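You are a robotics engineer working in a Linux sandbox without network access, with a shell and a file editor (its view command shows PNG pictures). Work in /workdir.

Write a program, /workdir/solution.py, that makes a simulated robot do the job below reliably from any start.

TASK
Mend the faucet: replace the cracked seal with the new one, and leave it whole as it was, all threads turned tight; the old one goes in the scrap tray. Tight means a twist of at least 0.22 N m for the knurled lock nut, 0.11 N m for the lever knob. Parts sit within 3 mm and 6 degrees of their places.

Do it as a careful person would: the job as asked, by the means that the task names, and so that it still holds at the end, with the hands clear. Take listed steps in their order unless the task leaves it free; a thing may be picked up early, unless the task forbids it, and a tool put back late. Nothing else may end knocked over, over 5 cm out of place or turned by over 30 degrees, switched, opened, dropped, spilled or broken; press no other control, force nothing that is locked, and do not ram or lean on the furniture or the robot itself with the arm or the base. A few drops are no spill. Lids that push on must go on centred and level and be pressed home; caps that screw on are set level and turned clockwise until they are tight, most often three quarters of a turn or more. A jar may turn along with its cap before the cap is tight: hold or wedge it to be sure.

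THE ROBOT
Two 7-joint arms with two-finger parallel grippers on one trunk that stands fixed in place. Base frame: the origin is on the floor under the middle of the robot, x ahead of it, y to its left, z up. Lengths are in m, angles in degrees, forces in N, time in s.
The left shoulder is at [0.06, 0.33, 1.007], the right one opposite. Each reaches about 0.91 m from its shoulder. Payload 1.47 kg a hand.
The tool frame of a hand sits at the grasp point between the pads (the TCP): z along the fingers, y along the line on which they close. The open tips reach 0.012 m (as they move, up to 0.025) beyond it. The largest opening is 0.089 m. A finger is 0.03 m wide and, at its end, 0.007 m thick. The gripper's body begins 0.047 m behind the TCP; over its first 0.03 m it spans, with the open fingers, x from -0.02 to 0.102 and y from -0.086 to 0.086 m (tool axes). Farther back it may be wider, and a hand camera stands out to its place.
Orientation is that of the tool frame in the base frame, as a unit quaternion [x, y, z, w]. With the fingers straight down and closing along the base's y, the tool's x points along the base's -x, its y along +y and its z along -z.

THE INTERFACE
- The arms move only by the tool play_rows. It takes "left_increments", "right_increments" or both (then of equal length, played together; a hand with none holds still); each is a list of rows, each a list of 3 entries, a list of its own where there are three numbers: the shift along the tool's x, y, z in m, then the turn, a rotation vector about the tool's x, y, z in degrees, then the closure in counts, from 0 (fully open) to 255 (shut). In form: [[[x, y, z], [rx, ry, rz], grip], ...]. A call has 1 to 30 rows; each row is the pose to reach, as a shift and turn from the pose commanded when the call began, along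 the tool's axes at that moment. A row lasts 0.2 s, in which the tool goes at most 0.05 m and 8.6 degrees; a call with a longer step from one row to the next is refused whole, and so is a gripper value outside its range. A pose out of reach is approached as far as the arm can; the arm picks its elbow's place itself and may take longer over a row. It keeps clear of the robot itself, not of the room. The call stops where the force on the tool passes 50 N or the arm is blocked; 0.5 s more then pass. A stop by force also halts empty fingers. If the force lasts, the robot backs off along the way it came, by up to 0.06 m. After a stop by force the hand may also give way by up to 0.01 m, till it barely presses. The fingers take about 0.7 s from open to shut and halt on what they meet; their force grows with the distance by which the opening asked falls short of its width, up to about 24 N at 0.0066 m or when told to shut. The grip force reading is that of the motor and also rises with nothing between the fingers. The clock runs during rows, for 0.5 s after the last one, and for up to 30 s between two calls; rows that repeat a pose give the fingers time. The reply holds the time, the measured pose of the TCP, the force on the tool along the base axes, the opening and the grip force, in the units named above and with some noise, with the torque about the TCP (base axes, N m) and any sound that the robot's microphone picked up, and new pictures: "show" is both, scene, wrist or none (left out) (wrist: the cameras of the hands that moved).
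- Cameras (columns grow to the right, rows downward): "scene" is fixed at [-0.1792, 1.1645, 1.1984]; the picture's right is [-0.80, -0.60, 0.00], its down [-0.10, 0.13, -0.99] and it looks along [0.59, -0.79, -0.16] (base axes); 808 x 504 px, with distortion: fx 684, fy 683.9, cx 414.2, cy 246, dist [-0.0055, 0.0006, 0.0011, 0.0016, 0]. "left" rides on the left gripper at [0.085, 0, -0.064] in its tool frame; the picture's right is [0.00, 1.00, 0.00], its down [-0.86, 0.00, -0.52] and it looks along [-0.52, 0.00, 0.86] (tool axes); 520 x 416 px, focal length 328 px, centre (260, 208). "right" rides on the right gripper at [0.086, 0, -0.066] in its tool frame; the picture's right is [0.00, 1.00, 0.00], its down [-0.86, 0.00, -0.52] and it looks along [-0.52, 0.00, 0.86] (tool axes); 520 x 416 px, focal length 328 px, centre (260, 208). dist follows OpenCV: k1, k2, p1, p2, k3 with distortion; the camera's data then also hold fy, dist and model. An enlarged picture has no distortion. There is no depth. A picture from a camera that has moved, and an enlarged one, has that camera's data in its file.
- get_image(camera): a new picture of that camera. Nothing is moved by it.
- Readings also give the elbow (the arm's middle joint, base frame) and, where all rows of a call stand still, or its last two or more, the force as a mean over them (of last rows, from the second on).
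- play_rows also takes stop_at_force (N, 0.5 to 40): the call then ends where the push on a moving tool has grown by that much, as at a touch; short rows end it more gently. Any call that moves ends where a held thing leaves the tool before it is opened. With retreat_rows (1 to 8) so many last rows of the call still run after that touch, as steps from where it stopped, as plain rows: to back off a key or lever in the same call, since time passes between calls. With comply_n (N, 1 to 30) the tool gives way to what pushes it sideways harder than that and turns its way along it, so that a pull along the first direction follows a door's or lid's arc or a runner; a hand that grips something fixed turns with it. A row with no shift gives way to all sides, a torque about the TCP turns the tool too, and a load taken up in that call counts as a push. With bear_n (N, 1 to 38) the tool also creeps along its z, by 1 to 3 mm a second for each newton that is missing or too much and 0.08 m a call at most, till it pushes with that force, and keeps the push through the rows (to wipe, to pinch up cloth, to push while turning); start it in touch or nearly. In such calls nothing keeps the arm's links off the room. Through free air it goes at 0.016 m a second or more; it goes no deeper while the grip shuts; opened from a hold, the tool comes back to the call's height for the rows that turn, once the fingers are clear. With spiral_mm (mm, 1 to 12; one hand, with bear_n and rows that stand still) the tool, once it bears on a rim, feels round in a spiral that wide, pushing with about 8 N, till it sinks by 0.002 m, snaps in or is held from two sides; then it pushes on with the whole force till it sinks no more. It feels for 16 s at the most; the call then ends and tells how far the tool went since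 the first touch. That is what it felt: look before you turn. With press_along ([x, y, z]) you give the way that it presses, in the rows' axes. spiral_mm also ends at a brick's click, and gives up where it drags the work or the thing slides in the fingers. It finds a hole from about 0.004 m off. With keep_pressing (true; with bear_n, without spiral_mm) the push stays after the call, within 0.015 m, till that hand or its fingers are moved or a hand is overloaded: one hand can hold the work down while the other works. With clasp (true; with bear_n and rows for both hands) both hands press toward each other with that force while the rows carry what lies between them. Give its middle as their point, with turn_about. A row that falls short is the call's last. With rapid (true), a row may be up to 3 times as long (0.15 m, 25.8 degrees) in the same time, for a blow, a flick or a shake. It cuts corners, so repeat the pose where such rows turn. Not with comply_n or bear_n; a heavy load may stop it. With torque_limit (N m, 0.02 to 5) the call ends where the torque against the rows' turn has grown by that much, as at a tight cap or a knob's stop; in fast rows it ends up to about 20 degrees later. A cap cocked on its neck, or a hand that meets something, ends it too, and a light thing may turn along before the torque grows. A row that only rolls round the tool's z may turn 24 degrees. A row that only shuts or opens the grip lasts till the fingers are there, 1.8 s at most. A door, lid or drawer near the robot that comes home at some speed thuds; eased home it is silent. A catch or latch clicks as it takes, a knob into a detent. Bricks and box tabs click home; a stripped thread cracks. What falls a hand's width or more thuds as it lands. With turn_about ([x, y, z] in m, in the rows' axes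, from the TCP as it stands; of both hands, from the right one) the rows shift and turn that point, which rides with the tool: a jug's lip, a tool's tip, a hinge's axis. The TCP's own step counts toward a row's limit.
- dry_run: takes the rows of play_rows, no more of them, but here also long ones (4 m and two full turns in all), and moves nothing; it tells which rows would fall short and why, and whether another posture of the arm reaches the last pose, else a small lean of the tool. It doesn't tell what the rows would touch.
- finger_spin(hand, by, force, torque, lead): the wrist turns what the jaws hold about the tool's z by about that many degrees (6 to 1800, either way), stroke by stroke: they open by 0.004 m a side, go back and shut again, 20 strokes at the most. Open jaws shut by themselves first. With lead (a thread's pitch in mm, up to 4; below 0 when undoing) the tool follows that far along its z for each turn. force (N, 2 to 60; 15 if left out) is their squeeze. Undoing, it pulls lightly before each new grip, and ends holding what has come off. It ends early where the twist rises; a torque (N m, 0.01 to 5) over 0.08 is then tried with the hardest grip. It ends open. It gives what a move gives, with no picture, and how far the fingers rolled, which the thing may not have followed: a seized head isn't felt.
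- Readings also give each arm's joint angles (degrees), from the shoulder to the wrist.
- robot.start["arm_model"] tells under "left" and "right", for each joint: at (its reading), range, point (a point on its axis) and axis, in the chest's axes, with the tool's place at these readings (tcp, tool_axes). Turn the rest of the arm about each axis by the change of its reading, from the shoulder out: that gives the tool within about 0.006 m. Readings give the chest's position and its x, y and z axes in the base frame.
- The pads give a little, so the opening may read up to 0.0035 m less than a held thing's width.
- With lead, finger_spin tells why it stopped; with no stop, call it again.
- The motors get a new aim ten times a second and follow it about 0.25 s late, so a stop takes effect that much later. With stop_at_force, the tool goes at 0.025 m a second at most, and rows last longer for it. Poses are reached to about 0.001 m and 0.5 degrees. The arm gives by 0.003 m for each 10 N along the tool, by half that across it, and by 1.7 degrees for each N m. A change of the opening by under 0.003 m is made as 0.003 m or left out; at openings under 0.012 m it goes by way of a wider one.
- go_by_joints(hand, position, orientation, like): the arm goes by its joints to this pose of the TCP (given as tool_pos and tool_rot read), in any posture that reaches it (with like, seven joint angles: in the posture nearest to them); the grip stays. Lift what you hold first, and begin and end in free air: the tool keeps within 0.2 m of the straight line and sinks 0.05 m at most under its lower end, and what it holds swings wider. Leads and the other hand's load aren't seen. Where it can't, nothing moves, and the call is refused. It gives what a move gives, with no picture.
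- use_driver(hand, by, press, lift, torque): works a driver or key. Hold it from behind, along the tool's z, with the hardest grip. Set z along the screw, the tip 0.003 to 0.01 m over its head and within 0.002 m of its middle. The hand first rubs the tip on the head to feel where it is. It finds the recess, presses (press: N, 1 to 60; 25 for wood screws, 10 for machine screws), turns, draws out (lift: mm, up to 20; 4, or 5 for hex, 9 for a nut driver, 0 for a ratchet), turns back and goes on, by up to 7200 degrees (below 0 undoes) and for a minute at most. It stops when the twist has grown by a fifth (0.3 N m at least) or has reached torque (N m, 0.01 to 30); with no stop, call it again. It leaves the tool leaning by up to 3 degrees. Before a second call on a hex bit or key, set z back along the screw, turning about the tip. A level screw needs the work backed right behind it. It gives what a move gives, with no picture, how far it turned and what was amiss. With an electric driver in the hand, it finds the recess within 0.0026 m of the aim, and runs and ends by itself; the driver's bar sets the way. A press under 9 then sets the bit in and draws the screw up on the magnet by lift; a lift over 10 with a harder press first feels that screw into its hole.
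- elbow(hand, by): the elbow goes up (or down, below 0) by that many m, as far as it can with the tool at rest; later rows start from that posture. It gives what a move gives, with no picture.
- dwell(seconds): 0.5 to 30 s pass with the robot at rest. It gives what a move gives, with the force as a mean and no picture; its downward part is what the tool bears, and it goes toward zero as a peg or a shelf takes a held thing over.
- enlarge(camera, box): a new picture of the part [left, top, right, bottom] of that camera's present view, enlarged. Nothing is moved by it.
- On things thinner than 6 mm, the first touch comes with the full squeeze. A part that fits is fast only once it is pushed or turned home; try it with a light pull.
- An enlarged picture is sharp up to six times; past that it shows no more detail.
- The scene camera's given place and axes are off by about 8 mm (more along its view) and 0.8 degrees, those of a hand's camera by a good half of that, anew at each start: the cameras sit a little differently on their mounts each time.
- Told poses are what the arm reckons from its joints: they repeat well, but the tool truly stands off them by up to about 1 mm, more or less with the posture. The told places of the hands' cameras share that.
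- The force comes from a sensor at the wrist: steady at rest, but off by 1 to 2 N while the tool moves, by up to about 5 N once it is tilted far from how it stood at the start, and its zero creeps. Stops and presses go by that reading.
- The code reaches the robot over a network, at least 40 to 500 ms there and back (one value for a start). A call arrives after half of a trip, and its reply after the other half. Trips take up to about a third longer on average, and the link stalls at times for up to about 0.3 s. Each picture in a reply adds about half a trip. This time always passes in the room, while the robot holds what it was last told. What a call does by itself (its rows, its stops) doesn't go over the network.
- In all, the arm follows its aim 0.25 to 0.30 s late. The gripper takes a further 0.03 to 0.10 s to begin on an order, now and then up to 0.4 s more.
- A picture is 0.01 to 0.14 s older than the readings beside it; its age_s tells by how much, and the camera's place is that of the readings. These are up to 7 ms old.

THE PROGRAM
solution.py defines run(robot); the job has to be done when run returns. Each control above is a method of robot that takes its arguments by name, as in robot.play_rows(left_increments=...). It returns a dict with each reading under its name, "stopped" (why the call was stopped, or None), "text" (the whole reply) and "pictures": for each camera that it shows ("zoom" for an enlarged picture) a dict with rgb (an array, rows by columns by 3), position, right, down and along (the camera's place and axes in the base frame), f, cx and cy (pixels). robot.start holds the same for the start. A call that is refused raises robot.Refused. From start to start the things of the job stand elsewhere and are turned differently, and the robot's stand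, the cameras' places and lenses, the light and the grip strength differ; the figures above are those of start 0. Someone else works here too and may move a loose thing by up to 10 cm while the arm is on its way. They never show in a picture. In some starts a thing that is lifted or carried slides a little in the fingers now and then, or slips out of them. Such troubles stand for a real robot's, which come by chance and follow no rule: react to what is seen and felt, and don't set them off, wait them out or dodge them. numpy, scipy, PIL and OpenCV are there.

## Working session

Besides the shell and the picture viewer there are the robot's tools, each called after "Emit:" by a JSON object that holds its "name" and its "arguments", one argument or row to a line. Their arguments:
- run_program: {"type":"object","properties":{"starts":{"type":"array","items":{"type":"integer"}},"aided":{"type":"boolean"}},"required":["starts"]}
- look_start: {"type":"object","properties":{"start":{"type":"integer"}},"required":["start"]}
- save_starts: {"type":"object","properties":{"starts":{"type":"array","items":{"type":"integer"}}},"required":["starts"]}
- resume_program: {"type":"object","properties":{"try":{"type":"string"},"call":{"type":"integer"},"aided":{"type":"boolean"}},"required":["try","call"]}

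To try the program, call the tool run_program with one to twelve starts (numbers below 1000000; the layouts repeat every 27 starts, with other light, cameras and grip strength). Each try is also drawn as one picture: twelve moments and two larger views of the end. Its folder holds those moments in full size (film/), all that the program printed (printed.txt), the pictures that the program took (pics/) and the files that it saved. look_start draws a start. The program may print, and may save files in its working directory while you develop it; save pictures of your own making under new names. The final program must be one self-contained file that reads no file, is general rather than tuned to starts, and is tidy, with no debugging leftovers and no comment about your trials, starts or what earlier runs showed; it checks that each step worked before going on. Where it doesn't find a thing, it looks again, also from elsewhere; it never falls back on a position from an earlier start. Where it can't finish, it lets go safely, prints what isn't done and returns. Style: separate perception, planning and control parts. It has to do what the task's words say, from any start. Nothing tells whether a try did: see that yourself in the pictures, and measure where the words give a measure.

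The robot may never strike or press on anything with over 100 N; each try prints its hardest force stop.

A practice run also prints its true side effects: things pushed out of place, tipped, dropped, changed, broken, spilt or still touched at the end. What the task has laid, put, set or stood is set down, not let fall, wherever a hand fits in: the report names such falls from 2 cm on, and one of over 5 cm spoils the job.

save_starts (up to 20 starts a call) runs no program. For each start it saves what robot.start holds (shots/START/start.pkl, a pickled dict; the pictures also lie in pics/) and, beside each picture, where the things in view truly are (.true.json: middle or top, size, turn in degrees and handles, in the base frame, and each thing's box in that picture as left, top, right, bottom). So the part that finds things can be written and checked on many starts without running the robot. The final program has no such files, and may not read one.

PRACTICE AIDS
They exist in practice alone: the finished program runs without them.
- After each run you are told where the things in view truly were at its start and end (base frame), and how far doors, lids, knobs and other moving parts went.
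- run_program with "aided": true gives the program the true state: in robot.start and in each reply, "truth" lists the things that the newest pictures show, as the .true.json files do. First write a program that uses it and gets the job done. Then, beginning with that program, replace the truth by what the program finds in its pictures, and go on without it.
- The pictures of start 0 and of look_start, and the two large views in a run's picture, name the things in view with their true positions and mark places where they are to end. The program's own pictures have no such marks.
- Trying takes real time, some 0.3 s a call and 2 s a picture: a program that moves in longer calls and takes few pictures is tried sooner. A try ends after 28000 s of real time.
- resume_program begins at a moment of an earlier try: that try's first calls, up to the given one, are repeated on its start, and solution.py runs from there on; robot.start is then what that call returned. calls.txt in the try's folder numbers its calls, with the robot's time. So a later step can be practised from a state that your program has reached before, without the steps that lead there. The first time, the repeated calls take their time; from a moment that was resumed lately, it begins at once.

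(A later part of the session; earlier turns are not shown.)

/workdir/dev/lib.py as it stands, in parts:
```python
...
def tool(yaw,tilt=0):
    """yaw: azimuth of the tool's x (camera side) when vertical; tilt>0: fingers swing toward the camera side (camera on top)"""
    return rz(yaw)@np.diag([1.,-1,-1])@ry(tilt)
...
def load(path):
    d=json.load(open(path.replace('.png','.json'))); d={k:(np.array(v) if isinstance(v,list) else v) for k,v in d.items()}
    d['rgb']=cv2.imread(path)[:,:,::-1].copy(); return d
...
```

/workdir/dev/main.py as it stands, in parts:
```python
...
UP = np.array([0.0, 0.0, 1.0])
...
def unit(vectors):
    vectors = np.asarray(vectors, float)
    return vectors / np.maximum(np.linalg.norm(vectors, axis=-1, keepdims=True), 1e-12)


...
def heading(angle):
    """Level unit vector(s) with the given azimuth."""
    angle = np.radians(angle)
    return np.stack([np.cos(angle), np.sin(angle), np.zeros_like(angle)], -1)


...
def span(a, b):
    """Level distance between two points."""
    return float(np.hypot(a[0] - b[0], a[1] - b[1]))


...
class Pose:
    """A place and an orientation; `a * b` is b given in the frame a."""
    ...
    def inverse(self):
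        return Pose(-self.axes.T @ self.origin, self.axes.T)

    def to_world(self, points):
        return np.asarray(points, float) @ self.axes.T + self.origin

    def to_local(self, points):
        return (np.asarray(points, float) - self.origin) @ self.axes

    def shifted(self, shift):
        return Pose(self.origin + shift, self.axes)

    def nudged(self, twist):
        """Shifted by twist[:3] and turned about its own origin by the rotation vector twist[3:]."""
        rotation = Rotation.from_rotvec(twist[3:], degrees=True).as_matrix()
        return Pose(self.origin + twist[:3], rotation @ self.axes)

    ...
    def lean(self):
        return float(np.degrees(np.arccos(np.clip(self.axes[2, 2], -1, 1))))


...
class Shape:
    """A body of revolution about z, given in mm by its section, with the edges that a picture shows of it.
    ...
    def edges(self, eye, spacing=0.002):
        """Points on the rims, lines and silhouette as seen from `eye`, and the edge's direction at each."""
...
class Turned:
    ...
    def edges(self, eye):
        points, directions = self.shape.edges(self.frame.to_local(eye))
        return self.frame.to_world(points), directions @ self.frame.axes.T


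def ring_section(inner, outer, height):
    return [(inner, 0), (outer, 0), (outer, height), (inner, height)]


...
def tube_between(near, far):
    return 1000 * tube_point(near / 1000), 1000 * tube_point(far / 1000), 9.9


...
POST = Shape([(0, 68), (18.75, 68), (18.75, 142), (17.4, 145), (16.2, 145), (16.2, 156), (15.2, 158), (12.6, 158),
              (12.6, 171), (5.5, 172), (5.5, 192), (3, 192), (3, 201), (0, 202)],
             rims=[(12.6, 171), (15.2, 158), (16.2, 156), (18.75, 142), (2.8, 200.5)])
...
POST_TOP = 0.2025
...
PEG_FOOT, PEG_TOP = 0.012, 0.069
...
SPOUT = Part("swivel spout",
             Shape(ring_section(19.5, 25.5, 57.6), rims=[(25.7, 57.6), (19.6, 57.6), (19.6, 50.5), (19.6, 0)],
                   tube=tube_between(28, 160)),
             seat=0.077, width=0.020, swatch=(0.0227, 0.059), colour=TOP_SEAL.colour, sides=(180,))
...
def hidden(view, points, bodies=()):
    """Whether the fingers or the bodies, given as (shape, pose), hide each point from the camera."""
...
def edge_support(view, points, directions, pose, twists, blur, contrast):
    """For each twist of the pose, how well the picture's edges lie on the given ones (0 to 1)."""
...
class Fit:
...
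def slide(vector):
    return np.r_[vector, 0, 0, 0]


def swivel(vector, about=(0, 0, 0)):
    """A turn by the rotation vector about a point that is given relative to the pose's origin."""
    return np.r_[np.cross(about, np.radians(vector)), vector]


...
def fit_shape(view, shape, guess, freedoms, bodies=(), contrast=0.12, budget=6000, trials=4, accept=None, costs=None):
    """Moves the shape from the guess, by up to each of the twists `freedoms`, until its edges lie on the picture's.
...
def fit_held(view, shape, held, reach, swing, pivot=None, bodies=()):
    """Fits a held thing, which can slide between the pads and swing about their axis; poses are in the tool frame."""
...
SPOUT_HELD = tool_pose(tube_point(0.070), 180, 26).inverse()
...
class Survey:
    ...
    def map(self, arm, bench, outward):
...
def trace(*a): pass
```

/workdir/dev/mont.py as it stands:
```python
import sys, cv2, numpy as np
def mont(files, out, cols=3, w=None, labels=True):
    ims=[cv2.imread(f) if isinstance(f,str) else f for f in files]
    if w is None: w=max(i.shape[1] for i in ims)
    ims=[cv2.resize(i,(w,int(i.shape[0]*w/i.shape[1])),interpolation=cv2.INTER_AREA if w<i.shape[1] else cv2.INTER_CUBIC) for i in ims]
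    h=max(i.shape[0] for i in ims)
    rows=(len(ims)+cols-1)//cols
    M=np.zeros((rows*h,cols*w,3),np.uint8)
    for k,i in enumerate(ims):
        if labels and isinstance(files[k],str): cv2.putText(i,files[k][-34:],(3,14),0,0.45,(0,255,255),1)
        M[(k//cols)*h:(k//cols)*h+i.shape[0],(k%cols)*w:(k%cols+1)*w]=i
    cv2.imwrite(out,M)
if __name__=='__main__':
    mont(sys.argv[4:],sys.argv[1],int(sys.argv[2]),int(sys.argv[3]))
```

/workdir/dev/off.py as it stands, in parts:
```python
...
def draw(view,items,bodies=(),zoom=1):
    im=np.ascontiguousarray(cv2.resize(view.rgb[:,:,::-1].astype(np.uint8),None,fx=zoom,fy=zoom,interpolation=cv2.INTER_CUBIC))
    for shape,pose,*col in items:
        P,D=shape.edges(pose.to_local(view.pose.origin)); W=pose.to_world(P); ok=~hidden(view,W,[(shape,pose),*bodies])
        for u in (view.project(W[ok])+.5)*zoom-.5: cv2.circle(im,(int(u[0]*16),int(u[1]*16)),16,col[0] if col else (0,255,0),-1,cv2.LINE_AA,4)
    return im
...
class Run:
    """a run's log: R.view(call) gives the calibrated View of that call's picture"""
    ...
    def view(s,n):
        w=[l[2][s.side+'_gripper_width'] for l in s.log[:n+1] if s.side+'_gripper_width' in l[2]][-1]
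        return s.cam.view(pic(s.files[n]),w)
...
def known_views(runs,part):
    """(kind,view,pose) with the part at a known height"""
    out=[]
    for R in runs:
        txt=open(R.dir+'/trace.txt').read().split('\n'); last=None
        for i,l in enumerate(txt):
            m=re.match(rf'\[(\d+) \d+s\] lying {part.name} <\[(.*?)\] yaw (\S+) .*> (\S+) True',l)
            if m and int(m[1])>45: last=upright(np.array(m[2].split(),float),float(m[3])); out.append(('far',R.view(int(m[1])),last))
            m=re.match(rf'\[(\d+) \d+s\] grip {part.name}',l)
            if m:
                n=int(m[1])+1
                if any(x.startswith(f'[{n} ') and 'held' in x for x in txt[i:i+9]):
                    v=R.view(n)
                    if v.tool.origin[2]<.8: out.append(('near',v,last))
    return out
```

View /workdir/pics/x1.png

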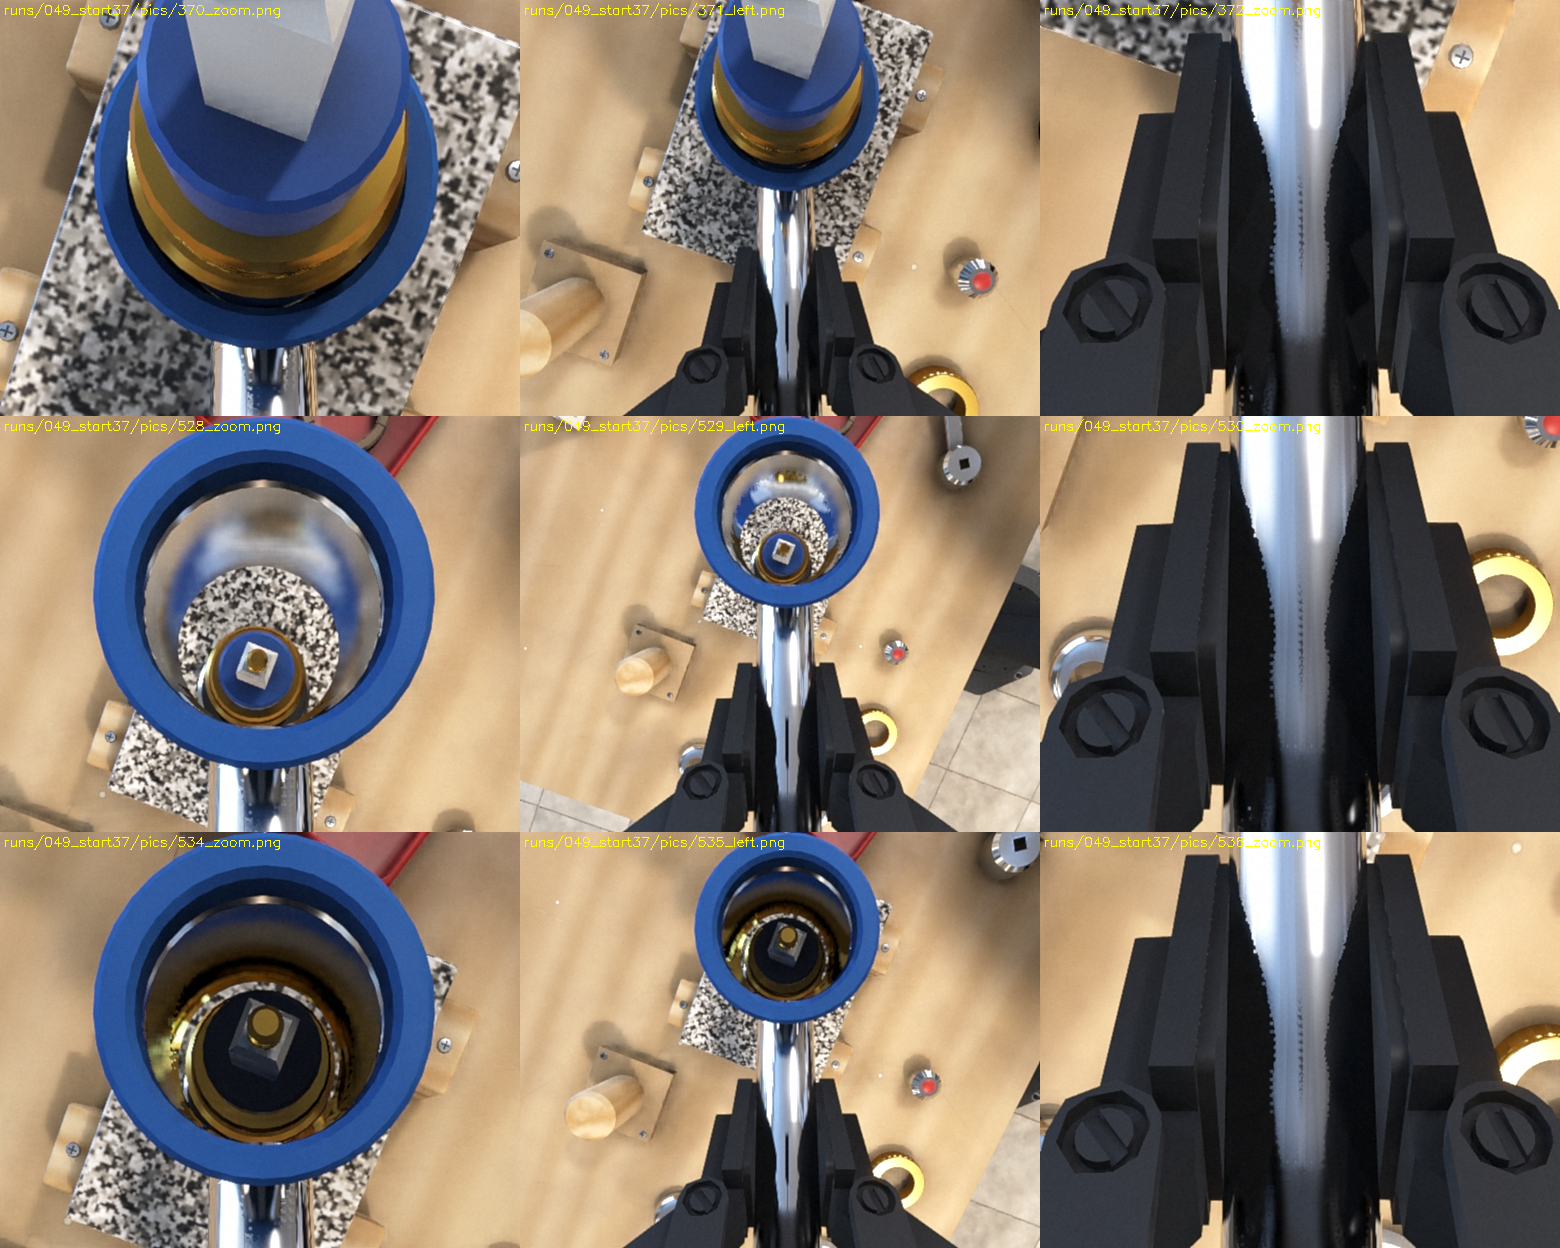

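View /workdir/pics/x2.png

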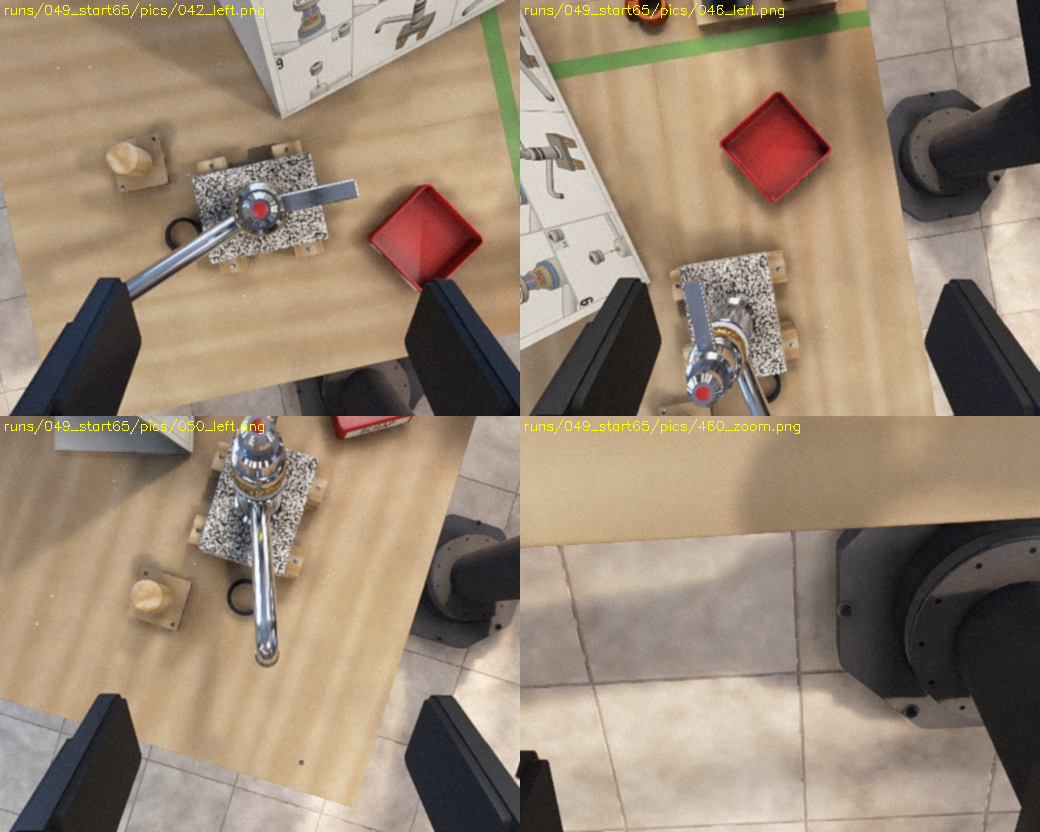

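```bash
cd /workdir/dev
cat > t_lean.py <<'E'
from off import *
import sys
BOT=Shape(rims=[(19.6,0)])
rows=[];ims=[]
leans=np.arange(-10,10.01,.25)
def profile(v,pose,contrast,bodies):
    top=pose.to_world([0,0,.0576]); out=[]
    for a in leans:
        p=pose.nudged(swivel(a*pose.axes[:,1],top-pose.origin))
        P,D=BOT.edges(p.to_local(v.pose.origin),0.001); ok=~hidden(v,p.to_world(P),[(SPOUT.shape,p),*bodies])
        out.append(edge_support(v,P[ok],D[ok],p,np.zeros((1,6)),1.4,contrast)[0] if ok.sum()>10 else 0)
    return np.array(out)
data=[]
for d in sorted(glob.glob('/workdir/runs/049_*')):
    R=Run(d.split('/')[-1]); txt=open(R.dir+'/trace.txt').read().split('\n'); k=0
    for l in txt:
        m=re.match(r'\[(\d+) \d+s\] held swivel spout \[(.*?)\].*\] (\S+) world <\[(.*?)\] yaw (\S+) lean (\S+)>',l)
        if not m: continue
        n=int(m[1]); v=R.view(n); bodies=[(POST,Pose(R.foot))]
        f=fit_held(v,SPOUT.shape,SPOUT_HELD,.006,6,np.zeros(3),bodies)
        pose=v.tool*f.pose
        data.append((d[-2:],k,n,f.pose.origin,f.pose.axes))
        pr=profile(v,pose,.06,bodies); pk=np.flatnonzero(ndimage.maximum_filter(pr,5)==pr); pk=pk[np.argsort(-pr[pk])][:2]
        print(d[-2:],k,n,'z %.3f'%pose.origin[2],'fit %.2f'%f.score,[(leans[i],round(pr[i],2)) for i in pk])
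        k+=1
pickle.dump(data,open('lean_data.pkl','wb'))
E
time python3 t_lean.py | awk '{printf "%s%s", $0, (NR%2? "  |  ":"\n")}'
```

```text
37 0 322 z 0.818 fit 0.52 [(-10.0, 0), (-9.75, 0)]  |  37 1 327 z 0.960 fit 0.63 [(0.25, 0.51), (-3.5, 0.23)]
37 2 335 z 0.830 fit 0.64 [(0.25, 0.5), (-4.75, 0.35)]  |  37 3 340 z 0.812 fit 0.66 [(0.25, 0.64), (-1.75, 0.55)]
37 4 463 z 0.754 fit 0.57 [(0.25, 0.22), (1.75, 0.22)]  |  37 5 467 z 0.826 fit 0.66 [(0.0, 0.57), (-6.0, 0.37)]
37 6 473 z 0.964 fit 0.62 [(0.5, 0.48), (-2.0, 0.27)]  |  37 7 479 z 0.889 fit 0.64 [(2.25, 0.56), (0.25, 0.55)]
55 0 317 z 0.819 fit 0.60 [(-10.0, 0), (-9.75, 0)]  |  55 1 322 z 0.959 fit 0.61 [(0.25, 0.37), (1.75, 0.32)]
55 2 331 z 0.831 fit 0.65 [(0.25, 0.52), (-5.75, 0.37)]  |  55 3 336 z 0.812 fit 0.64 [(1.0, 0.54), (-4.25, 0.49)]
55 4 343 z 0.813 fit 0.63 [(0.25, 0.56), (-5.0, 0.5)]  |  55 5 469 z 0.754 fit 0.55 [(3.0, 0.23), (8.5, 0.19)]
55 6 473 z 0.825 fit 0.65 [(0.0, 0.49), (-8.25, 0.38)]  |  55 7 480 z 0.963 fit 0.65 [(0.25, 0.44), (1.75, 0.32)]
55 8 485 z 0.889 fit 0.66 [(3.25, 0.63), (0.25, 0.58)]  |  57 0 321 z 0.819 fit 0.64 [(-0.25, 0.68), (-10.0, 0.0)]
57 1 326 z 0.959 fit 0.64 [(0.0, 0.51), (-5.25, 0.26)]  |  57 2 335 z 0.830 fit 0.66 [(0.25, 0.48), (-7.5, 0.33)]
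57 3 340 z 0.812 fit 0.67 [(0.0, 0.55), (2.75, 0.51)]  |  57 4 480 z 0.755 fit 0.56 [(-2.0, 0.25), (1.5, 0.22)]
57 5 484 z 0.825 fit 0.67 [(0.0, 0.51), (-7.75, 0.4)]  |  57 6 490 z 0.964 fit 0.65 [(0.25, 0.46), (1.25, 0.43)]
57 7 495 z 0.889 fit 0.66 [(0.5, 0.62), (2.25, 0.61)]  |  58 0 325 z 0.819 fit 0.59 [(0.25, 0.64), (1.5, 0.45)]
58 1 330 z 0.960 fit 0.69 [(0.25, 0.57), (2.25, 0.4)]  |  58 2 338 z 0.830 fit 0.67 [(0.0, 0.55), (-4.75, 0.37)]
58 3 343 z 0.812 fit 0.69 [(0.0, 0.66), (-2.0, 0.55)]  |  58 4 492 z 0.754 fit 0.59 [(0.75, 0.21), (5.0, 0.19)]
58 5 496 z 0.826 fit 0.67 [(0.25, 0.53), (-5.75, 0.36)]  |  58 6 502 z 0.963 fit 0.66 [(0.0, 0.44), (4.0, 0.25)]
58 7 508 z 0.889 fit 0.69 [(0.25, 0.59), (2.25, 0.56)]  |  59 0 330 z 0.816 fit 0.62 [(0.75, 0.75), (-1.0, 0.64)]
59 1 335 z 0.959 fit 0.64 [(0.0, 0.53), (1.5, 0.42)]  |  59 2 344 z 0.828 fit 0.63 [(0.0, 0.49), (-4.0, 0.32)]
59 3 349 z 0.811 fit 0.63 [(1.25, 0.53), (0.0, 0.51)]  |  59 4 474 z 0.752 fit 0.53 [(-0.5, 0.22), (1.25, 0.21)]
59 5 478 z 0.823 fit 0.60 [(0.0, 0.45), (-4.75, 0.39)]  |  59 6 487 z 0.962 fit 0.59 [(0.0, 0.5), (-2.75, 0.25)]
59 7 492 z 0.888 fit 0.58 [(0.0, 0.46), (-6.25, 0.42)]  |  59 8 499 z 0.887 fit 0.60 [(0.0, 0.5), (1.5, 0.46)]
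60 0 322 z 0.819 fit 0.58 [(-0.75, 0.58), (-10.0, 0.0)]  |  60 1 327 z 0.959 fit 0.63 [(0.0, 0.45), (2.5, 0.31)]
60 2 334 z 0.830 fit 0.64 [(0.0, 0.55), (-5.75, 0.4)]  |  60 3 339 z 0.812 fit 0.64 [(0.5, 0.62), (-1.25, 0.59)]
60 4 456 z 0.754 fit 0.55 [(1.0, 0.21), (6.5, 0.17)]  |  60 5 460 z 0.825 fit 0.64 [(0.0, 0.49), (-6.25, 0.39)]
60 6 468 z 0.963 fit 0.61 [(1.0, 0.42), (-0.5, 0.39)]  |  60 7 473 z 0.889 fit 0.64 [(0.75, 0.56), (5.25, 0.48)]
61 0 330 z 0.818 fit 0.59 [(0.25, 0.57), (-10.0, 0.0)]  |  61 1 335 z 0.960 fit 0.62 [(0.75, 0.36), (3.75, 0.25)]
61 2 342 z 0.829 fit 0.64 [(0.25, 0.51), (-6.0, 0.36)]  |  61 3 347 z 0.812 fit 0.64 [(0.0, 0.56), (-5.75, 0.49)]
61 4 470 z 0.754 fit 0.56 [(2.25, 0.22), (3.5, 0.2)]  |  61 5 474 z 0.826 fit 0.62 [(0.0, 0.44), (-8.25, 0.38)]
61 6 481 z 0.966 fit 0.50 [(4.75, 0.39), (0.25, 0.25)]  |  61 7 486 z 0.889 fit 0.57 [(4.5, 0.48), (6.5, 0.48)]
61 8 493 z 0.890 fit 0.57 [(6.5, 0.5), (5.75, 0.49)]  |  62 0 325 z 0.818 fit 0.63 [(0.75, 0.71), (-0.5, 0.68)]
62 1 330 z 0.960 fit 0.63 [(0.25, 0.43), (2.0, 0.41)]  |  62 2 337 z 0.829 fit 0.60 [(0.5, 0.4), (-5.0, 0.36)]
62 3 342 z 0.811 fit 0.63 [(0.0, 0.58), (2.75, 0.58)]  |  62 4 494 z 0.753 fit 0.55 [(0.0, 0.22), (4.25, 0.19)]
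62 5 498 z 0.826 fit 0.65 [(0.25, 0.54), (-5.5, 0.39)]  |  62 6 506 z 0.962 fit 0.62 [(0.25, 0.45), (1.25, 0.43)]
62 7 511 z 0.888 fit 0.64 [(0.25, 0.64), (5.25, 0.5)]  |  63 0 334 z 0.818 fit 0.61 [(0.0, 0.79), (-10.0, 0.0)]
63 1 339 z 0.949 fit 0.29 [(3.5, 0.47), (-8.25, 0.39)]  |  63 2 340 z 0.953 fit 0.33 [(-1.0, 0.48), (-0.25, 0.47)]
63 3 344 z 0.973 fit 0.28 [(1.0, 0.47), (-2.25, 0.26)]  |  63 4 354 z 0.846 fit 0.29 [(0.75, 0.39), (0.0, 0.38)]
63 5 359 z 0.826 fit 0.30 [(5.5, 0.48), (6.5, 0.46)]  |  63 6 365 z 0.821 fit 0.30 [(7.5, 0.53), (-1.5, 0.42)]
63 7 372 z 0.821 fit 0.32 [(8.0, 0.51), (4.5, 0.39)]  |  63 8 379 z 0.821 fit 0.30 [(7.75, 0.44), (4.5, 0.43)]
63 9 387 z 0.819 fit 0.31 [(7.5, 0.47), (0.25, 0.38)]  |  63 10 394 z 0.821 fit 0.32 [(9.5, 0.53), (6.0, 0.4)]
63 11 522 z 0.753 fit 0.54 [(-1.25, 0.22), (2.5, 0.2)]  |  63 12 526 z 0.825 fit 0.65 [(0.0, 0.61), (-4.75, 0.37)]
63 13 532 z 0.962 fit 0.65 [(0.25, 0.5), (-1.5, 0.32)]  |  63 14 537 z 0.888 fit 0.66 [(0.5, 0.57), (5.25, 0.46)]
63 15 544 z 0.889 fit 0.66 [(3.0, 0.54), (1.5, 0.54)]  |  64 0 321 z 0.818 fit 0.58 [(0.0, 0.7), (-1.5, 0.52)]
64 1 326 z 0.959 fit 0.64 [(0.25, 0.45), (2.0, 0.34)]  |  64 2 335 z 0.830 fit 0.62 [(0.0, 0.45), (-5.5, 0.37)]
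64 3 340 z 0.811 fit 0.62 [(2.75, 0.52), (-2.25, 0.52)]  |  64 4 561 z 0.754 fit 0.58 [(0.0, 0.24), (2.0, 0.19)]
64 5 565 z 0.825 fit 0.65 [(0.0, 0.54), (-5.0, 0.4)]  |  64 6 572 z 0.964 fit 0.64 [(0.0, 0.44), (2.0, 0.36)]
64 7 577 z 0.888 fit 0.65 [(0.25, 0.57), (2.25, 0.54)]  |  65 0 323 z 0.817 fit 0.59 [(-10.0, 0), (-9.75, 0)]
65 1 328 z 0.960 fit 0.51 [(0.25, 0.41), (-4.75, 0.22)]  |  65 2 336 z 0.831 fit 0.48 [(5.5, 0.5), (-3.25, 0.34)]
65 3 342 z 0.811 fit 0.51 [(4.75, 0.68), (7.75, 0.56)]  |  65 4 489 z 0.753 fit 0.53 [(0.5, 0.21), (2.0, 0.19)]
65 5 493 z 0.825 fit 0.61 [(0.0, 0.46), (-6.0, 0.39)]  |  65 6 502 z 0.962 fit 0.60 [(0.25, 0.41), (2.0, 0.31)]
65 7 507 z 0.887 fit 0.62 [(3.0, 0.57), (5.5, 0.55)]  |  66 0 324 z 0.817 fit 0.57 [(2.25, 0.58), (0.0, 0.49)]
66 1 329 z 0.958 fit 0.62 [(0.25, 0.48), (2.0, 0.37)]  |  66 2 338 z 0.829 fit 0.60 [(1.5, 0.42), (-4.0, 0.35)]
66 3 343 z 0.811 fit 0.62 [(1.25, 0.54), (-3.0, 0.46)]  |  66 4 498 z 0.752 fit 0.53 [(-0.25, 0.23), (3.0, 0.2)]
66 5 502 z 0.824 fit 0.55 [(1.25, 0.52), (-5.0, 0.43)]  |  66 6 510 z 0.963 fit 0.52 [(2.5, 0.45), (-1.25, 0.26)]
66 7 515 z 0.888 fit 0.58 [(0.25, 0.6), (2.25, 0.59)]  |  
real	0m57.944s
user	0m56.125s
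sys	0m2.388s
```

```bash
cd /workdir/runs; for d in 049_start61 049_start63 049_start65 049_start66; do echo $d; grep -E "held swivel|enter spout|seat spout|TRUE swivel|spout height|on post blue" $d/trace.txt | cut -c1-200 | sed 's/held swivel spout/H/; s/TRUE swivel spout/T/' | uniq | awk '/ T /{t=$0; next} {print $0 "   " t; t=""}' | sed 's/  */ /g' | (if [ $d = 049_start63 ]; then head -18; elif [ $d = 049_start65 ]; then head -8; else tail -n +8; fi); done
```

```text
049_start61
[470 867s] H [0.0396 0.0001 0.0767] change [0.7626 0.0512 0.2562] [-0. 0.4 -0. ] 0.5587 world <[0.7658 0.2112 0.7531] yaw 100.9 lean 0.3> 
[474 873s] H [ 0.0404 -0. 0.0772] change [-0.8997 -0.0972 -0.1309] [ 0. 0.9 -0. ] 0.6338 world <[0.7675 0.2102 0.8255] yaw 101.0 lean 1.3> T [0.751 0.293 0.873] yaw -79.0 tilt 2
[481 882s] H [0.0434 0. 0.076 ] change [-2.2432 0.0845 2.2896] [0. 3.9 0. ] 0.5055 world <[0.6714 0.0584 0.9656] yaw 111.3 lean 3.9> T [0.64 0.139 1.008] yaw -69.0 tilt 5
[486 889s] H [ 0.0445 -0.0002 0.0765] change [-1.2292 -0.2069 -0.0926] [ 0. 1.3 -0. ] 0.6014 world <[0.6718 0.0589 0.8888] yaw 111.3 lean 0.8> T [0.641 0.137 0.938] yaw -69.0 tilt 1
[490 894s] enter spout -0.003222 [0. 0. 0.] [ 0.6 0.6 -2.6] 
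[493 897s] H [ 0.0445 -0.0002 0.0767] change [-0.0903 -0.0023 -0.1602] [-0. 0.1 0. ] 0.596 world <[0.6711 0.06 0.8892] yaw 111.5 lean 0.4> T [0.64 0.137 0.94 ] yaw -69.0 tilt 0
[497 903s] enter spout -0.0117 [0.7 0. 0. ] [ 0.9 0.2 -2.7] 
[499 910s] seat spout -0.000921 [-0.7 0.3 2.4] 
[504 915s] spout height [ 0.1185 0.149 -3.0482] 0.6143 T [0.64 0.139 0.866] yaw -69.0 tilt 1
[508 922s] on post blue top seal [0. 0.3103 1.8813] 0.5794 [-1.2714 -0.1566 -0.5408] 
049_start63
[334 664s] H [ 0.0392 -0.0004 0.0762] change [ 1.3806 -0.4011 0.4527] [ 0. 0.2 -0. ] 0.6076 world <[0.6697 0.2604 0.8177] yaw 109.9 lean 0.3> T [0.64 0.339 0.866] yaw -69.0 tilt 1
[339 674s] H [0.0301 0.0001 0.0843] change [ 4.6487 0.4964 -11.2276] [ 0. -6.3 0. ] 0.267 world <[0.6685 0.2643 0.9476] yaw 110.0 lean 5.9> 
[340 674s] H [ 0.0288 -0.0002 0.0984] change [ -0.2704 0.2275 -24.466 ] [ 0. -0. 0.] 0.5795 world <[0.6704 0.2597 0.9344] yaw 110.0 lean 0.3> 
[344 678s] H [ 0.0289 -0.0001 0.0982] change [-0.0584 0.0702 0.2502] [-0. 0.2 0. ] 0.6484 world <[0.67 0.2605 0.9593] yaw 110.0 lean 0.5> 
[354 692s] H [ 0.0289 -0.0002 0.098 ] change [ 0.0469 -0.073 0.1365] [-0. -0. 0.] 0.6477 world <[0.7656 0.409 0.8304] yaw 159.8 lean 0.3> 
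[359 698s] H [ 0.0289 -0.0001 0.0979] change [0.1153 0.0313 0.1243] [-0. -0.1 -0. ] 0.6741 world <[0.7655 0.4091 0.8108] yaw 160.2 lean 0.9> 
[363 703s] enter spout -0.003144 [0. 0. 0.] [-0.4 1. -2.2] 
[365 705s] H [ 0.0295 -0.0001 0.0975] change [-0.4465 -0.001 0.5758] [0. 0.5 0. ] 0.6787 world <[0.7656 0.4089 0.8117] yaw 160.2 lean 0.4> 
[369 710s] enter spout -0.003449 [0.7 0. 0. ] [-0.2 1.1 -2.2] 
[372 713s] H [ 0.0299 -0.0001 0.0973] change [-0.2101 -0.0013 0.3579] [ 0. 0.3 -0. ] 0.6741 world <[0.7651 0.4091 0.8119] yaw 159.7 lean 0.2> 
[376 719s] enter spout -0.001789 [-0.7 0. 0. ] [-0.1 0.9 -2.6] 
[379 722s] H [ 0.0301 -0.0002 0.097 ] change [-0.0863 -0.0026 0.3222] [-0. 0.2 0. ] 0.6691 world <[0.7659 0.4089 0.8115] yaw 160.1 lean 0.3> 
[383 727s] enter spout -0.002842 [0. 0.7 0. ] [-0.7 1.2 -2. ] 
[387 732s] H [ 0.0324 -0.0002 0.0958] change [-1.6179 -0.0526 2.0764] [ 0. 1.8 -0. ] 0.6439 world <[0.7669 0.409 0.8125] yaw 159.8 lean 0.7> 
[391 738s] enter spout -0.003003 [-0. -0.7 0. ] [-0.3 0.8 -2.3] 
[394 740s] H [ 0.0328 -0.0002 0.0956] change [-0.242 0.035 0.3362] [-0. 0.3 -0. ] 0.6582 world <[0.7661 0.409 0.8121] yaw 159.9 lean 0.2> 
[398 747s] enter spout -0.01225 [1.4 0. 0. ] [ 0.5 0.7 -2.8] 
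[400 753s] seat spout -0.0009882 [-1.8 0.3 2.9] 
049_start65
[323 654s] H [ 0.0407 -0.0002 0.0769] change [-0.267 -0.1932 0.454 ] [ 0. 0.4 -0. ] 0.5885 world <[0.6693 0.2088 0.8177] yaw 110.2 lean 0.5> T [0.641 0.289 0.866] yaw -70.0 tilt 1
[328 664s] H [0.0439 0.0002 0.0763] change [-2.6879 0.3709 2.0134] [ 0. 4.8 -0. ] 0.5065 world <[0.6701 0.206 0.9606] yaw 110.3 lean 5.1> T [0.641 0.29 1.003] yaw -70.0 tilt 6
[336 676s] H [0.0479 0.0002 0.0749] change [-3.1941 -0.0161 2.7291] [ 0. 4.7 -0. ] 0.5588 world <[0.765 0.3558 0.8316] yaw 109.9 lean 4.7> T [0.736 0.439 0.874] yaw -70.0 tilt 5
[342 682s] H [0.0481 0.0002 0.075 ] change [-0.2333 0.0285 -0.0701] [-0. 0.2 0. ] 0.6324 world <[0.7647 0.3583 0.8108] yaw 109.6 lean 0.1> T [0.737 0.439 0.861] yaw -71.0 tilt 1
[346 690s] enter spout -0.01233 [0. 0. 0.] [ 0.1 0.2 -3. ] T [0.737 0.439 0.861] yaw -71.0 tilt 1
[348 695s] seat spout -0.0004439 [-0.7 0.8 3.4] 
[354 703s] spout height [ 0.417 0.065 -0.2732] 0.5497 T [0.738 0.439 0.802] yaw -71.0 tilt 1
[489 968s] H [ 0.0408 -0.0006 0.0764] change [-0.2025 -0.5662 0.9908] [ 0. 0.9 -0. ] 0.5252 world <[0.7649 0.3582 0.7529] yaw 108.5 lean 1.0> 
049_start66
[498 1048s] H [0.0393 0.0007 0.0765] change [1.1028 0.6895 0.2577] [0. 0.4 0. ] 0.526 world <[0.7647 0.2608 0.7519] yaw 100.2 lean 0.7> 
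[502 1055s] H [0.0404 0.0009 0.0771] change [-1.1784 0.2454 -0.0981] [ 0. 1.2 -0. ] 0.6452 world <[0.7643 0.2595 0.8245] yaw 99.9 lean 1.7> T [0.751 0.343 0.873] yaw -80.0 tilt 2
[510 1068s] H [0.0404 0.0009 0.0771] change [-0.0405 -0.0338 0.0262] [-0. 0.1 0. ] 0.6533 world <[0.6698 0.1107 0.9624] yaw 111.3 lean 0.1> T [0.641 0.188 1.014] yaw -69.0 tilt 0
[515 1077s] H [0.0404 0.0009 0.0771] change [ 0.0221 -0.0001 -0.0471] [-0. -0. -0.] 0.6801 world <[0.6709 0.1111 0.8878] yaw 111.7 lean 0.4> T [0.641 0.188 0.94 ] yaw -69.0 tilt 1
[519 1085s] enter spout -0.01166 [0. 0. 0.] [ 1.4 -0.3 -3.8] 
[521 1092s] seat spout -0.0008436 [-1. 1.1 2.9] 
[526 1098s] spout height [ 0.7004 0.0657 -3.4532] 0.6032 T [0.641 0.189 0.866] yaw -70.0 tilt 1
[530 1106s] on post blue top seal [-0.1229 0.0835 1.7498] 0.5893 [-1.281 -0.1087 -0.6148] 
```

```bash
cd /workdir/dev; nproc; cat > t_lean2.py <<'E'
from off import *
from multiprocessing import Pool
def live(d):
    R=Run(d.split('/')[-1]); txt=open(R.dir+'/trace.txt').read().split('\n'); out=[]; held=SPOUT_HELD; pend=None
    for l in txt:
        if 'grip swivel spout' in l: held=SPOUT_HELD; k=0
        m=re.match(r'\[(\d+) \d+s\] held swivel spout \[(.*?)\] change \[(.*?)\] \[(.*?)\] (\S+) world',l)
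        if not m: continue
        if float(m[5])<.3: continue
        held=Pose(np.array(m[2].split(),float),held.axes@Rotation.from_rotvec(np.array(m[4].split(),float),degrees=True).as_matrix())
        n=int(m[1]); v=R.view(n); bodies=[(POST,Pose(R.foot))]
        z=(v.tool*held).origin[2]-R.foot[2]; top=POST_TOP if span((v.tool*held).origin,R.foot)<.03 else PEG_TOP
        out.append((d[-2:],n,z-top,v,held,bodies))
    return out
if __name__=='__main__':
    data=sum(Pool(4).map(live,sorted(glob.glob('/workdir/runs/049_*'))),[])
    pickle.dump(data,open('lean_data.pkl','wb')); print(len(data),np.round([d[2] for d in data],3))
E
python3 t_lean2.py
cat > t_lean3.py <<'E'
from off import *
from multiprocessing import Pool
import sys
data=[d for d in pickle.load(open('lean_data.pkl','rb')) if d[2]>0.008]
def shape(nb,tube=True,mid=True):
    return Shape(ring_section(19.5,25.5,57.6),rims=[(25.7,57.6),(19.6,57.6)]+[(19.6,50.5)]*mid+[(19.6,0)]*nb,tube=tube_between(28,160) if tube else None)
def fh(view,shape,held,reach,swing,bodies,cost,cs,contrast=.12,trials=4):
    guess,across=view.tool*held,view.tool.axes[:,1]; ray=unit(guess.origin-view.pose.origin); about=view.tool.origin-guess.origin
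    fr=[slide(reach*ray),slide(reach*unit(np.cross(across,ray))),swivel(swing*across,about),slide(.0006*across)]
    f=fit_shape(view,shape,guess,fr,bodies,costs=[cost,cost,cs,0],contrast=contrast,trials=trials); return Fit(view.tool.inverse()*f.pose,f.score)
S1,S2,S3=shape(1),shape(2),shape(3)
V={'now':lambda v,h,b:fh(v,S1,h,.006,6,b,.06,.02),
   'c.02':lambda v,h,b:fh(v,S1,h,.006,6,b,.02,.02,trials=8),
   'b2':lambda v,h,b:fh(v,S2,h,.006,6,b,.02,.02,trials=8),
   'b3':lambda v,h,b:fh(v,S3,h,.006,6,b,.02,.02,trials=8)}
def one(d):
    s,n,z,v,held,b=d; res={}
    up=v.tool.axes.T@UP; fw=v.tool.axes.T@heading((v.tool*held).yaw)
    pri={'0':held,'up4':held.shifted(up*.004),'dn4':held.shifted(-up*.004),'fw4':held.shifted(fw*.004),'piv+5':Pose().nudged(swivel([0,5,0]))*held,'piv-5':Pose().nudged(swivel([0,-5,0]))*held}
    for k,f in V.items():
        for pk,p in pri.items():
            r=f(v,p,b); ch=held.inverse()*r.pose
            res[k,pk]=(Rotation.from_matrix(ch.axes).as_rotvec(degrees=True)[1],ch.origin[0]*1000,r.score)
    return res
if __name__=='__main__':
    res=Pool(4).map(one,data); print(len(data))
    for k in V:
        for pk in ('0','up4','dn4','fw4','piv+5','piv-5'):
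            a=np.array([r[k,pk] for r in res]); print(k,pk,'lean err >1: %d >2: %d  max %.1f | x>1mm: %d | score min %.2f'%((abs(a[:,0])>1).sum(),(abs(a[:,0])>2).sum(),abs(a[:,0]).max(),(abs(a[:,1])>1).sum(),a[:,2].min()))
E
time OMP_NUM_THREADS=1 timeout 570 python3 t_lean3.py
```

```text
2
106 [-0.126  0.017  0.02   0.002 -0.056  0.016  0.02  -0.055 -0.124  0.016  0.021  0.003  0.003 -0.056  0.016  0.02  -0.054 -0.125  0.016  0.02   0.002 -0.055  0.015  0.021 -0.055 -0.125  0.016  0.02
  0.002 -0.056  0.016  0.02  -0.055 -0.126  0.017  0.02   0.002 -0.057  0.015  0.02  -0.054 -0.055 -0.125  0.015  0.02   0.002 -0.056  0.015  0.02  -0.055 -0.125  0.017  0.02   0.002 -0.056  0.016
  0.023 -0.054 -0.053 -0.125  0.017  0.019  0.001 -0.056  0.016  0.019 -0.055 -0.125 -0.009  0.017  0.021  0.002  0.002  0.003  0.003  0.003  0.003 -0.056  0.016  0.02  -0.054 -0.054 -0.125  0.016
  0.021  0.002 -0.055  0.015  0.021 -0.054 -0.125  0.018  0.022  0.002 -0.056  0.016  0.019 -0.055 -0.125  0.016  0.021  0.002 -0.056  0.016  0.021 -0.054]
48
now 0 lean err >1: 1 >2: 1  max 2.5 | x>1mm: 1 | score min 0.56
now up4 lean err >1: 4 >2: 4  max 3.1 | x>1mm: 4 | score min 0.52
now dn4 lean err >1: 12 >2: 4  max 2.8 | x>1mm: 12 | score min 0.55
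now fw4 lean err >1: 3 >2: 1  max 2.5 | x>1mm: 3 | score min 0.53
now piv+5 lean err >1: 2 >2: 1  max 2.5 | x>1mm: 2 | score min 0.53
now piv-5 lean err >1: 4 >2: 1  max 2.8 | x>1mm: 4 | score min 0.53
c.02 0 lean err >1: 3 >2: 1  max 2.6 | x>1mm: 3 | score min 0.58
c.02 up4 lean err >1: 3 >2: 1  max 2.5 | x>1mm: 3 | score min 0.57
c.02 dn4 lean err >1: 6 >2: 2  max 2.9 | x>1mm: 6 | score min 0.57
c.02 fw4 lean err >1: 2 >2: 2  max 2.5 | x>1mm: 2 | score min 0.54
c.02 piv+5 lean err >1: 4 >2: 2  max 2.9 | x>1mm: 4 | score min 0.57
c.02 piv-5 lean err >1: 14 >2: 8  max 5.2 | x>1mm: 14 | score min 0.51
b2 0 lean err >1: 3 >2: 2  max 2.6 | x>1mm: 3 | score min 0.53
b2 up4 lean err >1: 3 >2: 2  max 2.5 | x>1mm: 3 | score min 0.51
b2 dn4 lean err >1: 4 >2: 2  max 2.6 | x>1mm: 4 | score min 0.53
b2 fw4 lean err >1: 3 >2: 2  max 2.6 | x>1mm: 3 | score min 0.52
b2 piv+5 lean err >1: 4 >2: 2  max 2.6 | x>1mm: 4 | score min 0.52
b2 piv-5 lean err >1: 4 >2: 2  max 3.7 | x>1mm: 4 | score min 0.45
b3 0 lean err >1: 3 >2: 2  max 2.5 | x>1mm: 3 | score min 0.49
b3 up4 lean err >1: 4 >2: 2  max 2.6 | x>1mm: 4 | score min 0.48
b3 dn4 lean err >1: 3 >2: 2  max 2.6 | x>1mm: 3 | score min 0.49
b3 fw4 lean err >1: 3 >2: 2  max 2.6 | x>1mm: 3 | score min 0.48
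b3 piv+5 lean err >1: 4 >2: 2  max 2.6 | x>1mm: 4 | score min 0.48
b3 piv-5 lean err >1: 3 >2: 1  max 3.6 | x>1mm: 3 | score min 0.41
real	6m12.477s
user	11m27.634s
sys	0m35.450s
```

```bash
cd /workdir/dev; cat > t_lean4.py <<'E'
from t_lean3 import *
ims=[]
for s,n,z,v,held,b in data:
    r=V['b2'](v,held,b); ch=held.inverse()*r.pose; a=Rotation.from_matrix(ch.axes).as_rotvec(degrees=True)[1]
    if abs(a)>.8:
        print(s,n,round(a,1),ch.origin*1000,r.score)
        ims+=[v.rgb[:,:,::-1].astype(np.uint8).copy(),draw(v,[(SPOUT.shape,v.tool*held),(SPOUT.shape,v.tool*r.pose,(0,0,255))],b)]
mont(ims,'/workdir/pics/x1.png',4,480)
E
OMP_NUM_THREADS=2 python3 t_lean4.py
```

```text
59 478 2.0 [-1.8552 -0.0423 -0.0941] 0.5753819010452248
59 487 2.6 [-2.3121 -0.0885  0.1333] 0.5761374047896141
61 481 1.5 [-1.3608  0.0017 -0.2965] 0.5292728155545148
```

View /workdir/pics/x1.png

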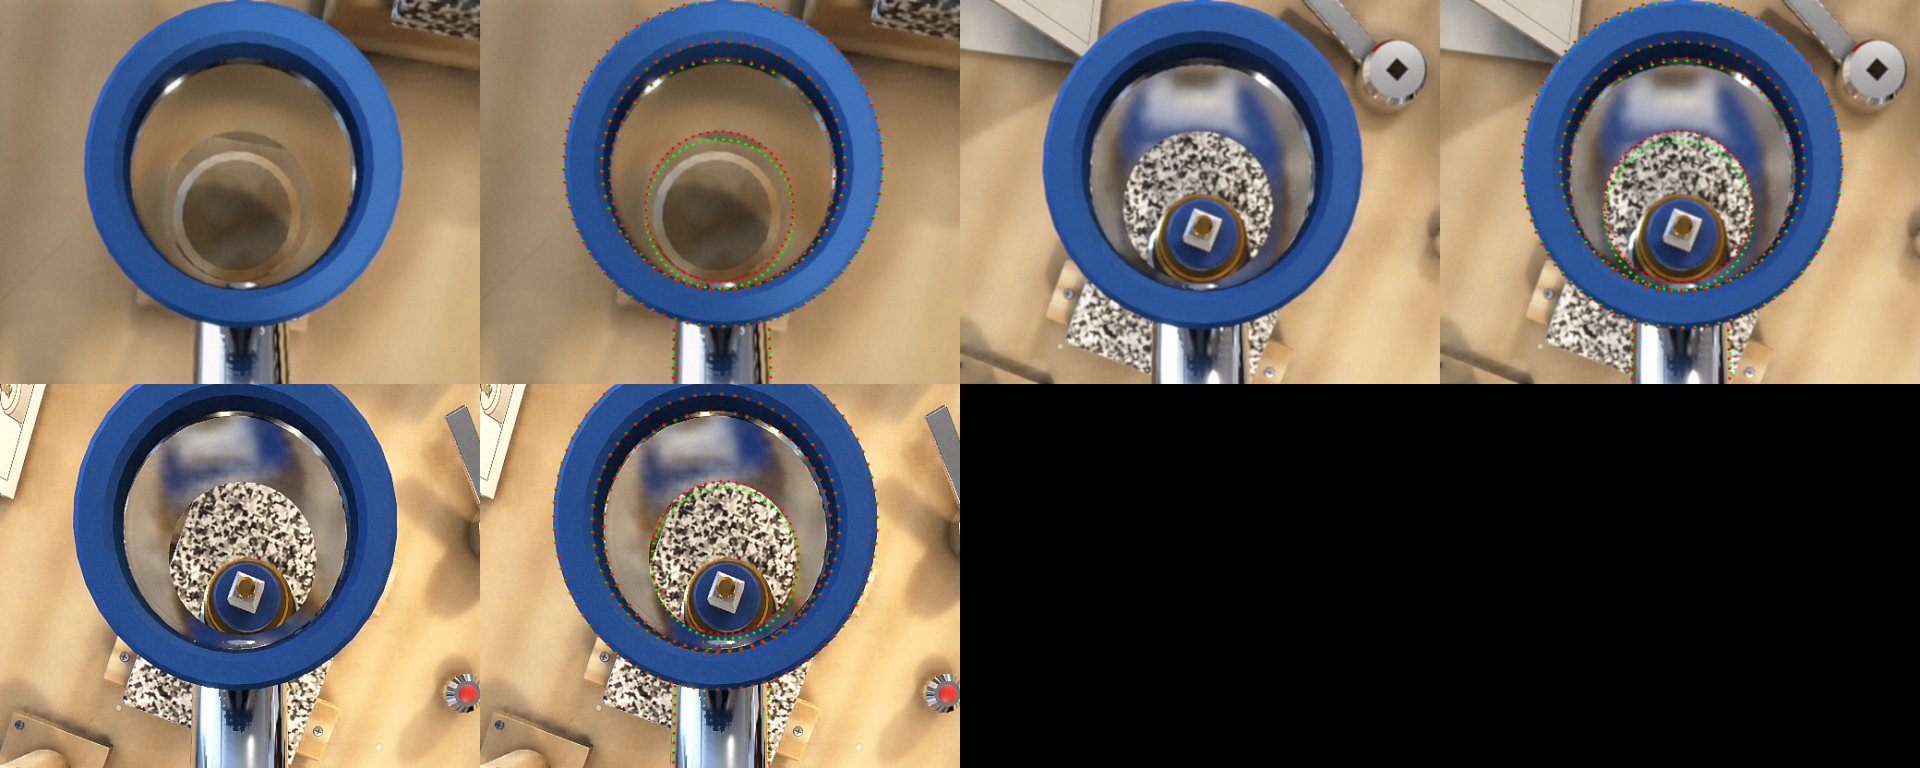

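```bash
cd /workdir/dev; cat > t_lean5.py <<'E'
from t_lean3 import *
import t_lean3
W={'b2c6':lambda v,h,b:fh(v,S2,h,.006,6,b,.06,.02,trials=4),'b3c6':lambda v,h,b:fh(v,S3,h,.006,6,b,.06,.02,trials=4),'b3c6t8':lambda v,h,b:fh(v,S3,h,.006,6,b,.06,.02,trials=8)}
def one(d):
    s,n,z,v,held,b=d; res={}; held=V['b2'](v,held,b).pose
    up=v.tool.axes.T@UP
    pri={'0':held,'up4':held.shifted(up*.004),'dn4':held.shifted(-up*.004),'piv+5':Pose().nudged(swivel([0,5,0]))*held}
    for k,f in W.items():
        for pk,p in pri.items():
            r=f(v,p,b); ch=held.inverse()*r.pose
            res[k,pk]=(Rotation.from_matrix(ch.axes).as_rotvec(degrees=True)[1],ch.origin[0]*1000,r.score)
    return res
if __name__=='__main__':
    res=Pool(2).map(one,data)
    for k in W:
        for pk in ('0','up4','dn4','piv+5'):
            a=np.array([r[k,pk] for r in res]); print(k,pk,'lean err >1: %d >2: %d  max %.1f | x>1mm: %d | score min %.2f'%((abs(a[:,0])>1).sum(),(abs(a[:,0])>2).sum(),abs(a[:,0]).max(),(abs(a[:,1])>1).sum(),a[:,2].min()))
    R=Run('049_start63'); b=[(POST,Pose(R.foot))]
    for S in (S1,S2,S3):
        for n,re_,sw in ((339,.006,6),(340,.03,15)):
            r=fh(R.view(n),S,SPOUT_HELD,re_,sw,b,.06,.02); print(n,r.pose.origin,(R.view(n).tool*r.pose).lean,r.score)
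E
time OMP_NUM_THREADS=1 timeout 570 python3 t_lean5.py
```

```text
b2c6 0 lean err >1: 0 >2: 0  max 0.0 | x>1mm: 0 | score min 0.54
b2c6 up4 lean err >1: 1 >2: 1  max 2.4 | x>1mm: 1 | score min 0.49
b2c6 dn4 lean err >1: 4 >2: 2  max 2.1 | x>1mm: 4 | score min 0.50
b2c6 piv+5 lean err >1: 0 >2: 0  max 0.9 | x>1mm: 0 | score min 0.52
b3c6 0 lean err >1: 0 >2: 0  max 0.1 | x>1mm: 0 | score min 0.50
b3c6 up4 lean err >1: 2 >2: 2  max 2.4 | x>1mm: 2 | score min 0.45
b3c6 dn4 lean err >1: 3 >2: 0  max 1.7 | x>1mm: 3 | score min 0.46
b3c6 piv+5 lean err >1: 0 >2: 0  max 1.0 | x>1mm: 0 | score min 0.49
b3c6t8 0 lean err >1: 0 >2: 0  max 0.1 | x>1mm: 0 | score min 0.50
b3c6t8 up4 lean err >1: 2 >2: 2  max 2.4 | x>1mm: 2 | score min 0.45
b3c6t8 dn4 lean err >1: 3 >2: 0  max 1.7 | x>1mm: 3 | score min 0.46
b3c6t8 piv+5 lean err >1: 0 >2: 0  max 1.0 | x>1mm: 0 | score min 0.49
339 [0.0306 0.0007 0.083 ] 6.326079870723092 0.2938191668210431
340 [ 0.0289 -0.0001  0.0989] 0.805616586821825 0.5794981081438328
339 [ 0.0359 -0.0006  0.0798] 3.176414977495979 0.237185618993908
340 [ 0.0289 -0.0002  0.0979] 0.5849298963759001 0.541841541405583
339 [0.0336 0.0003 0.0855] 2.518525690784059 0.2527989792277428
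340 [ 0.029  -0.0002  0.0975] 0.6671751803033124 0.5251939919143989
real	2m59.205s
user	5m39.370s
sys	0m9.493s
```

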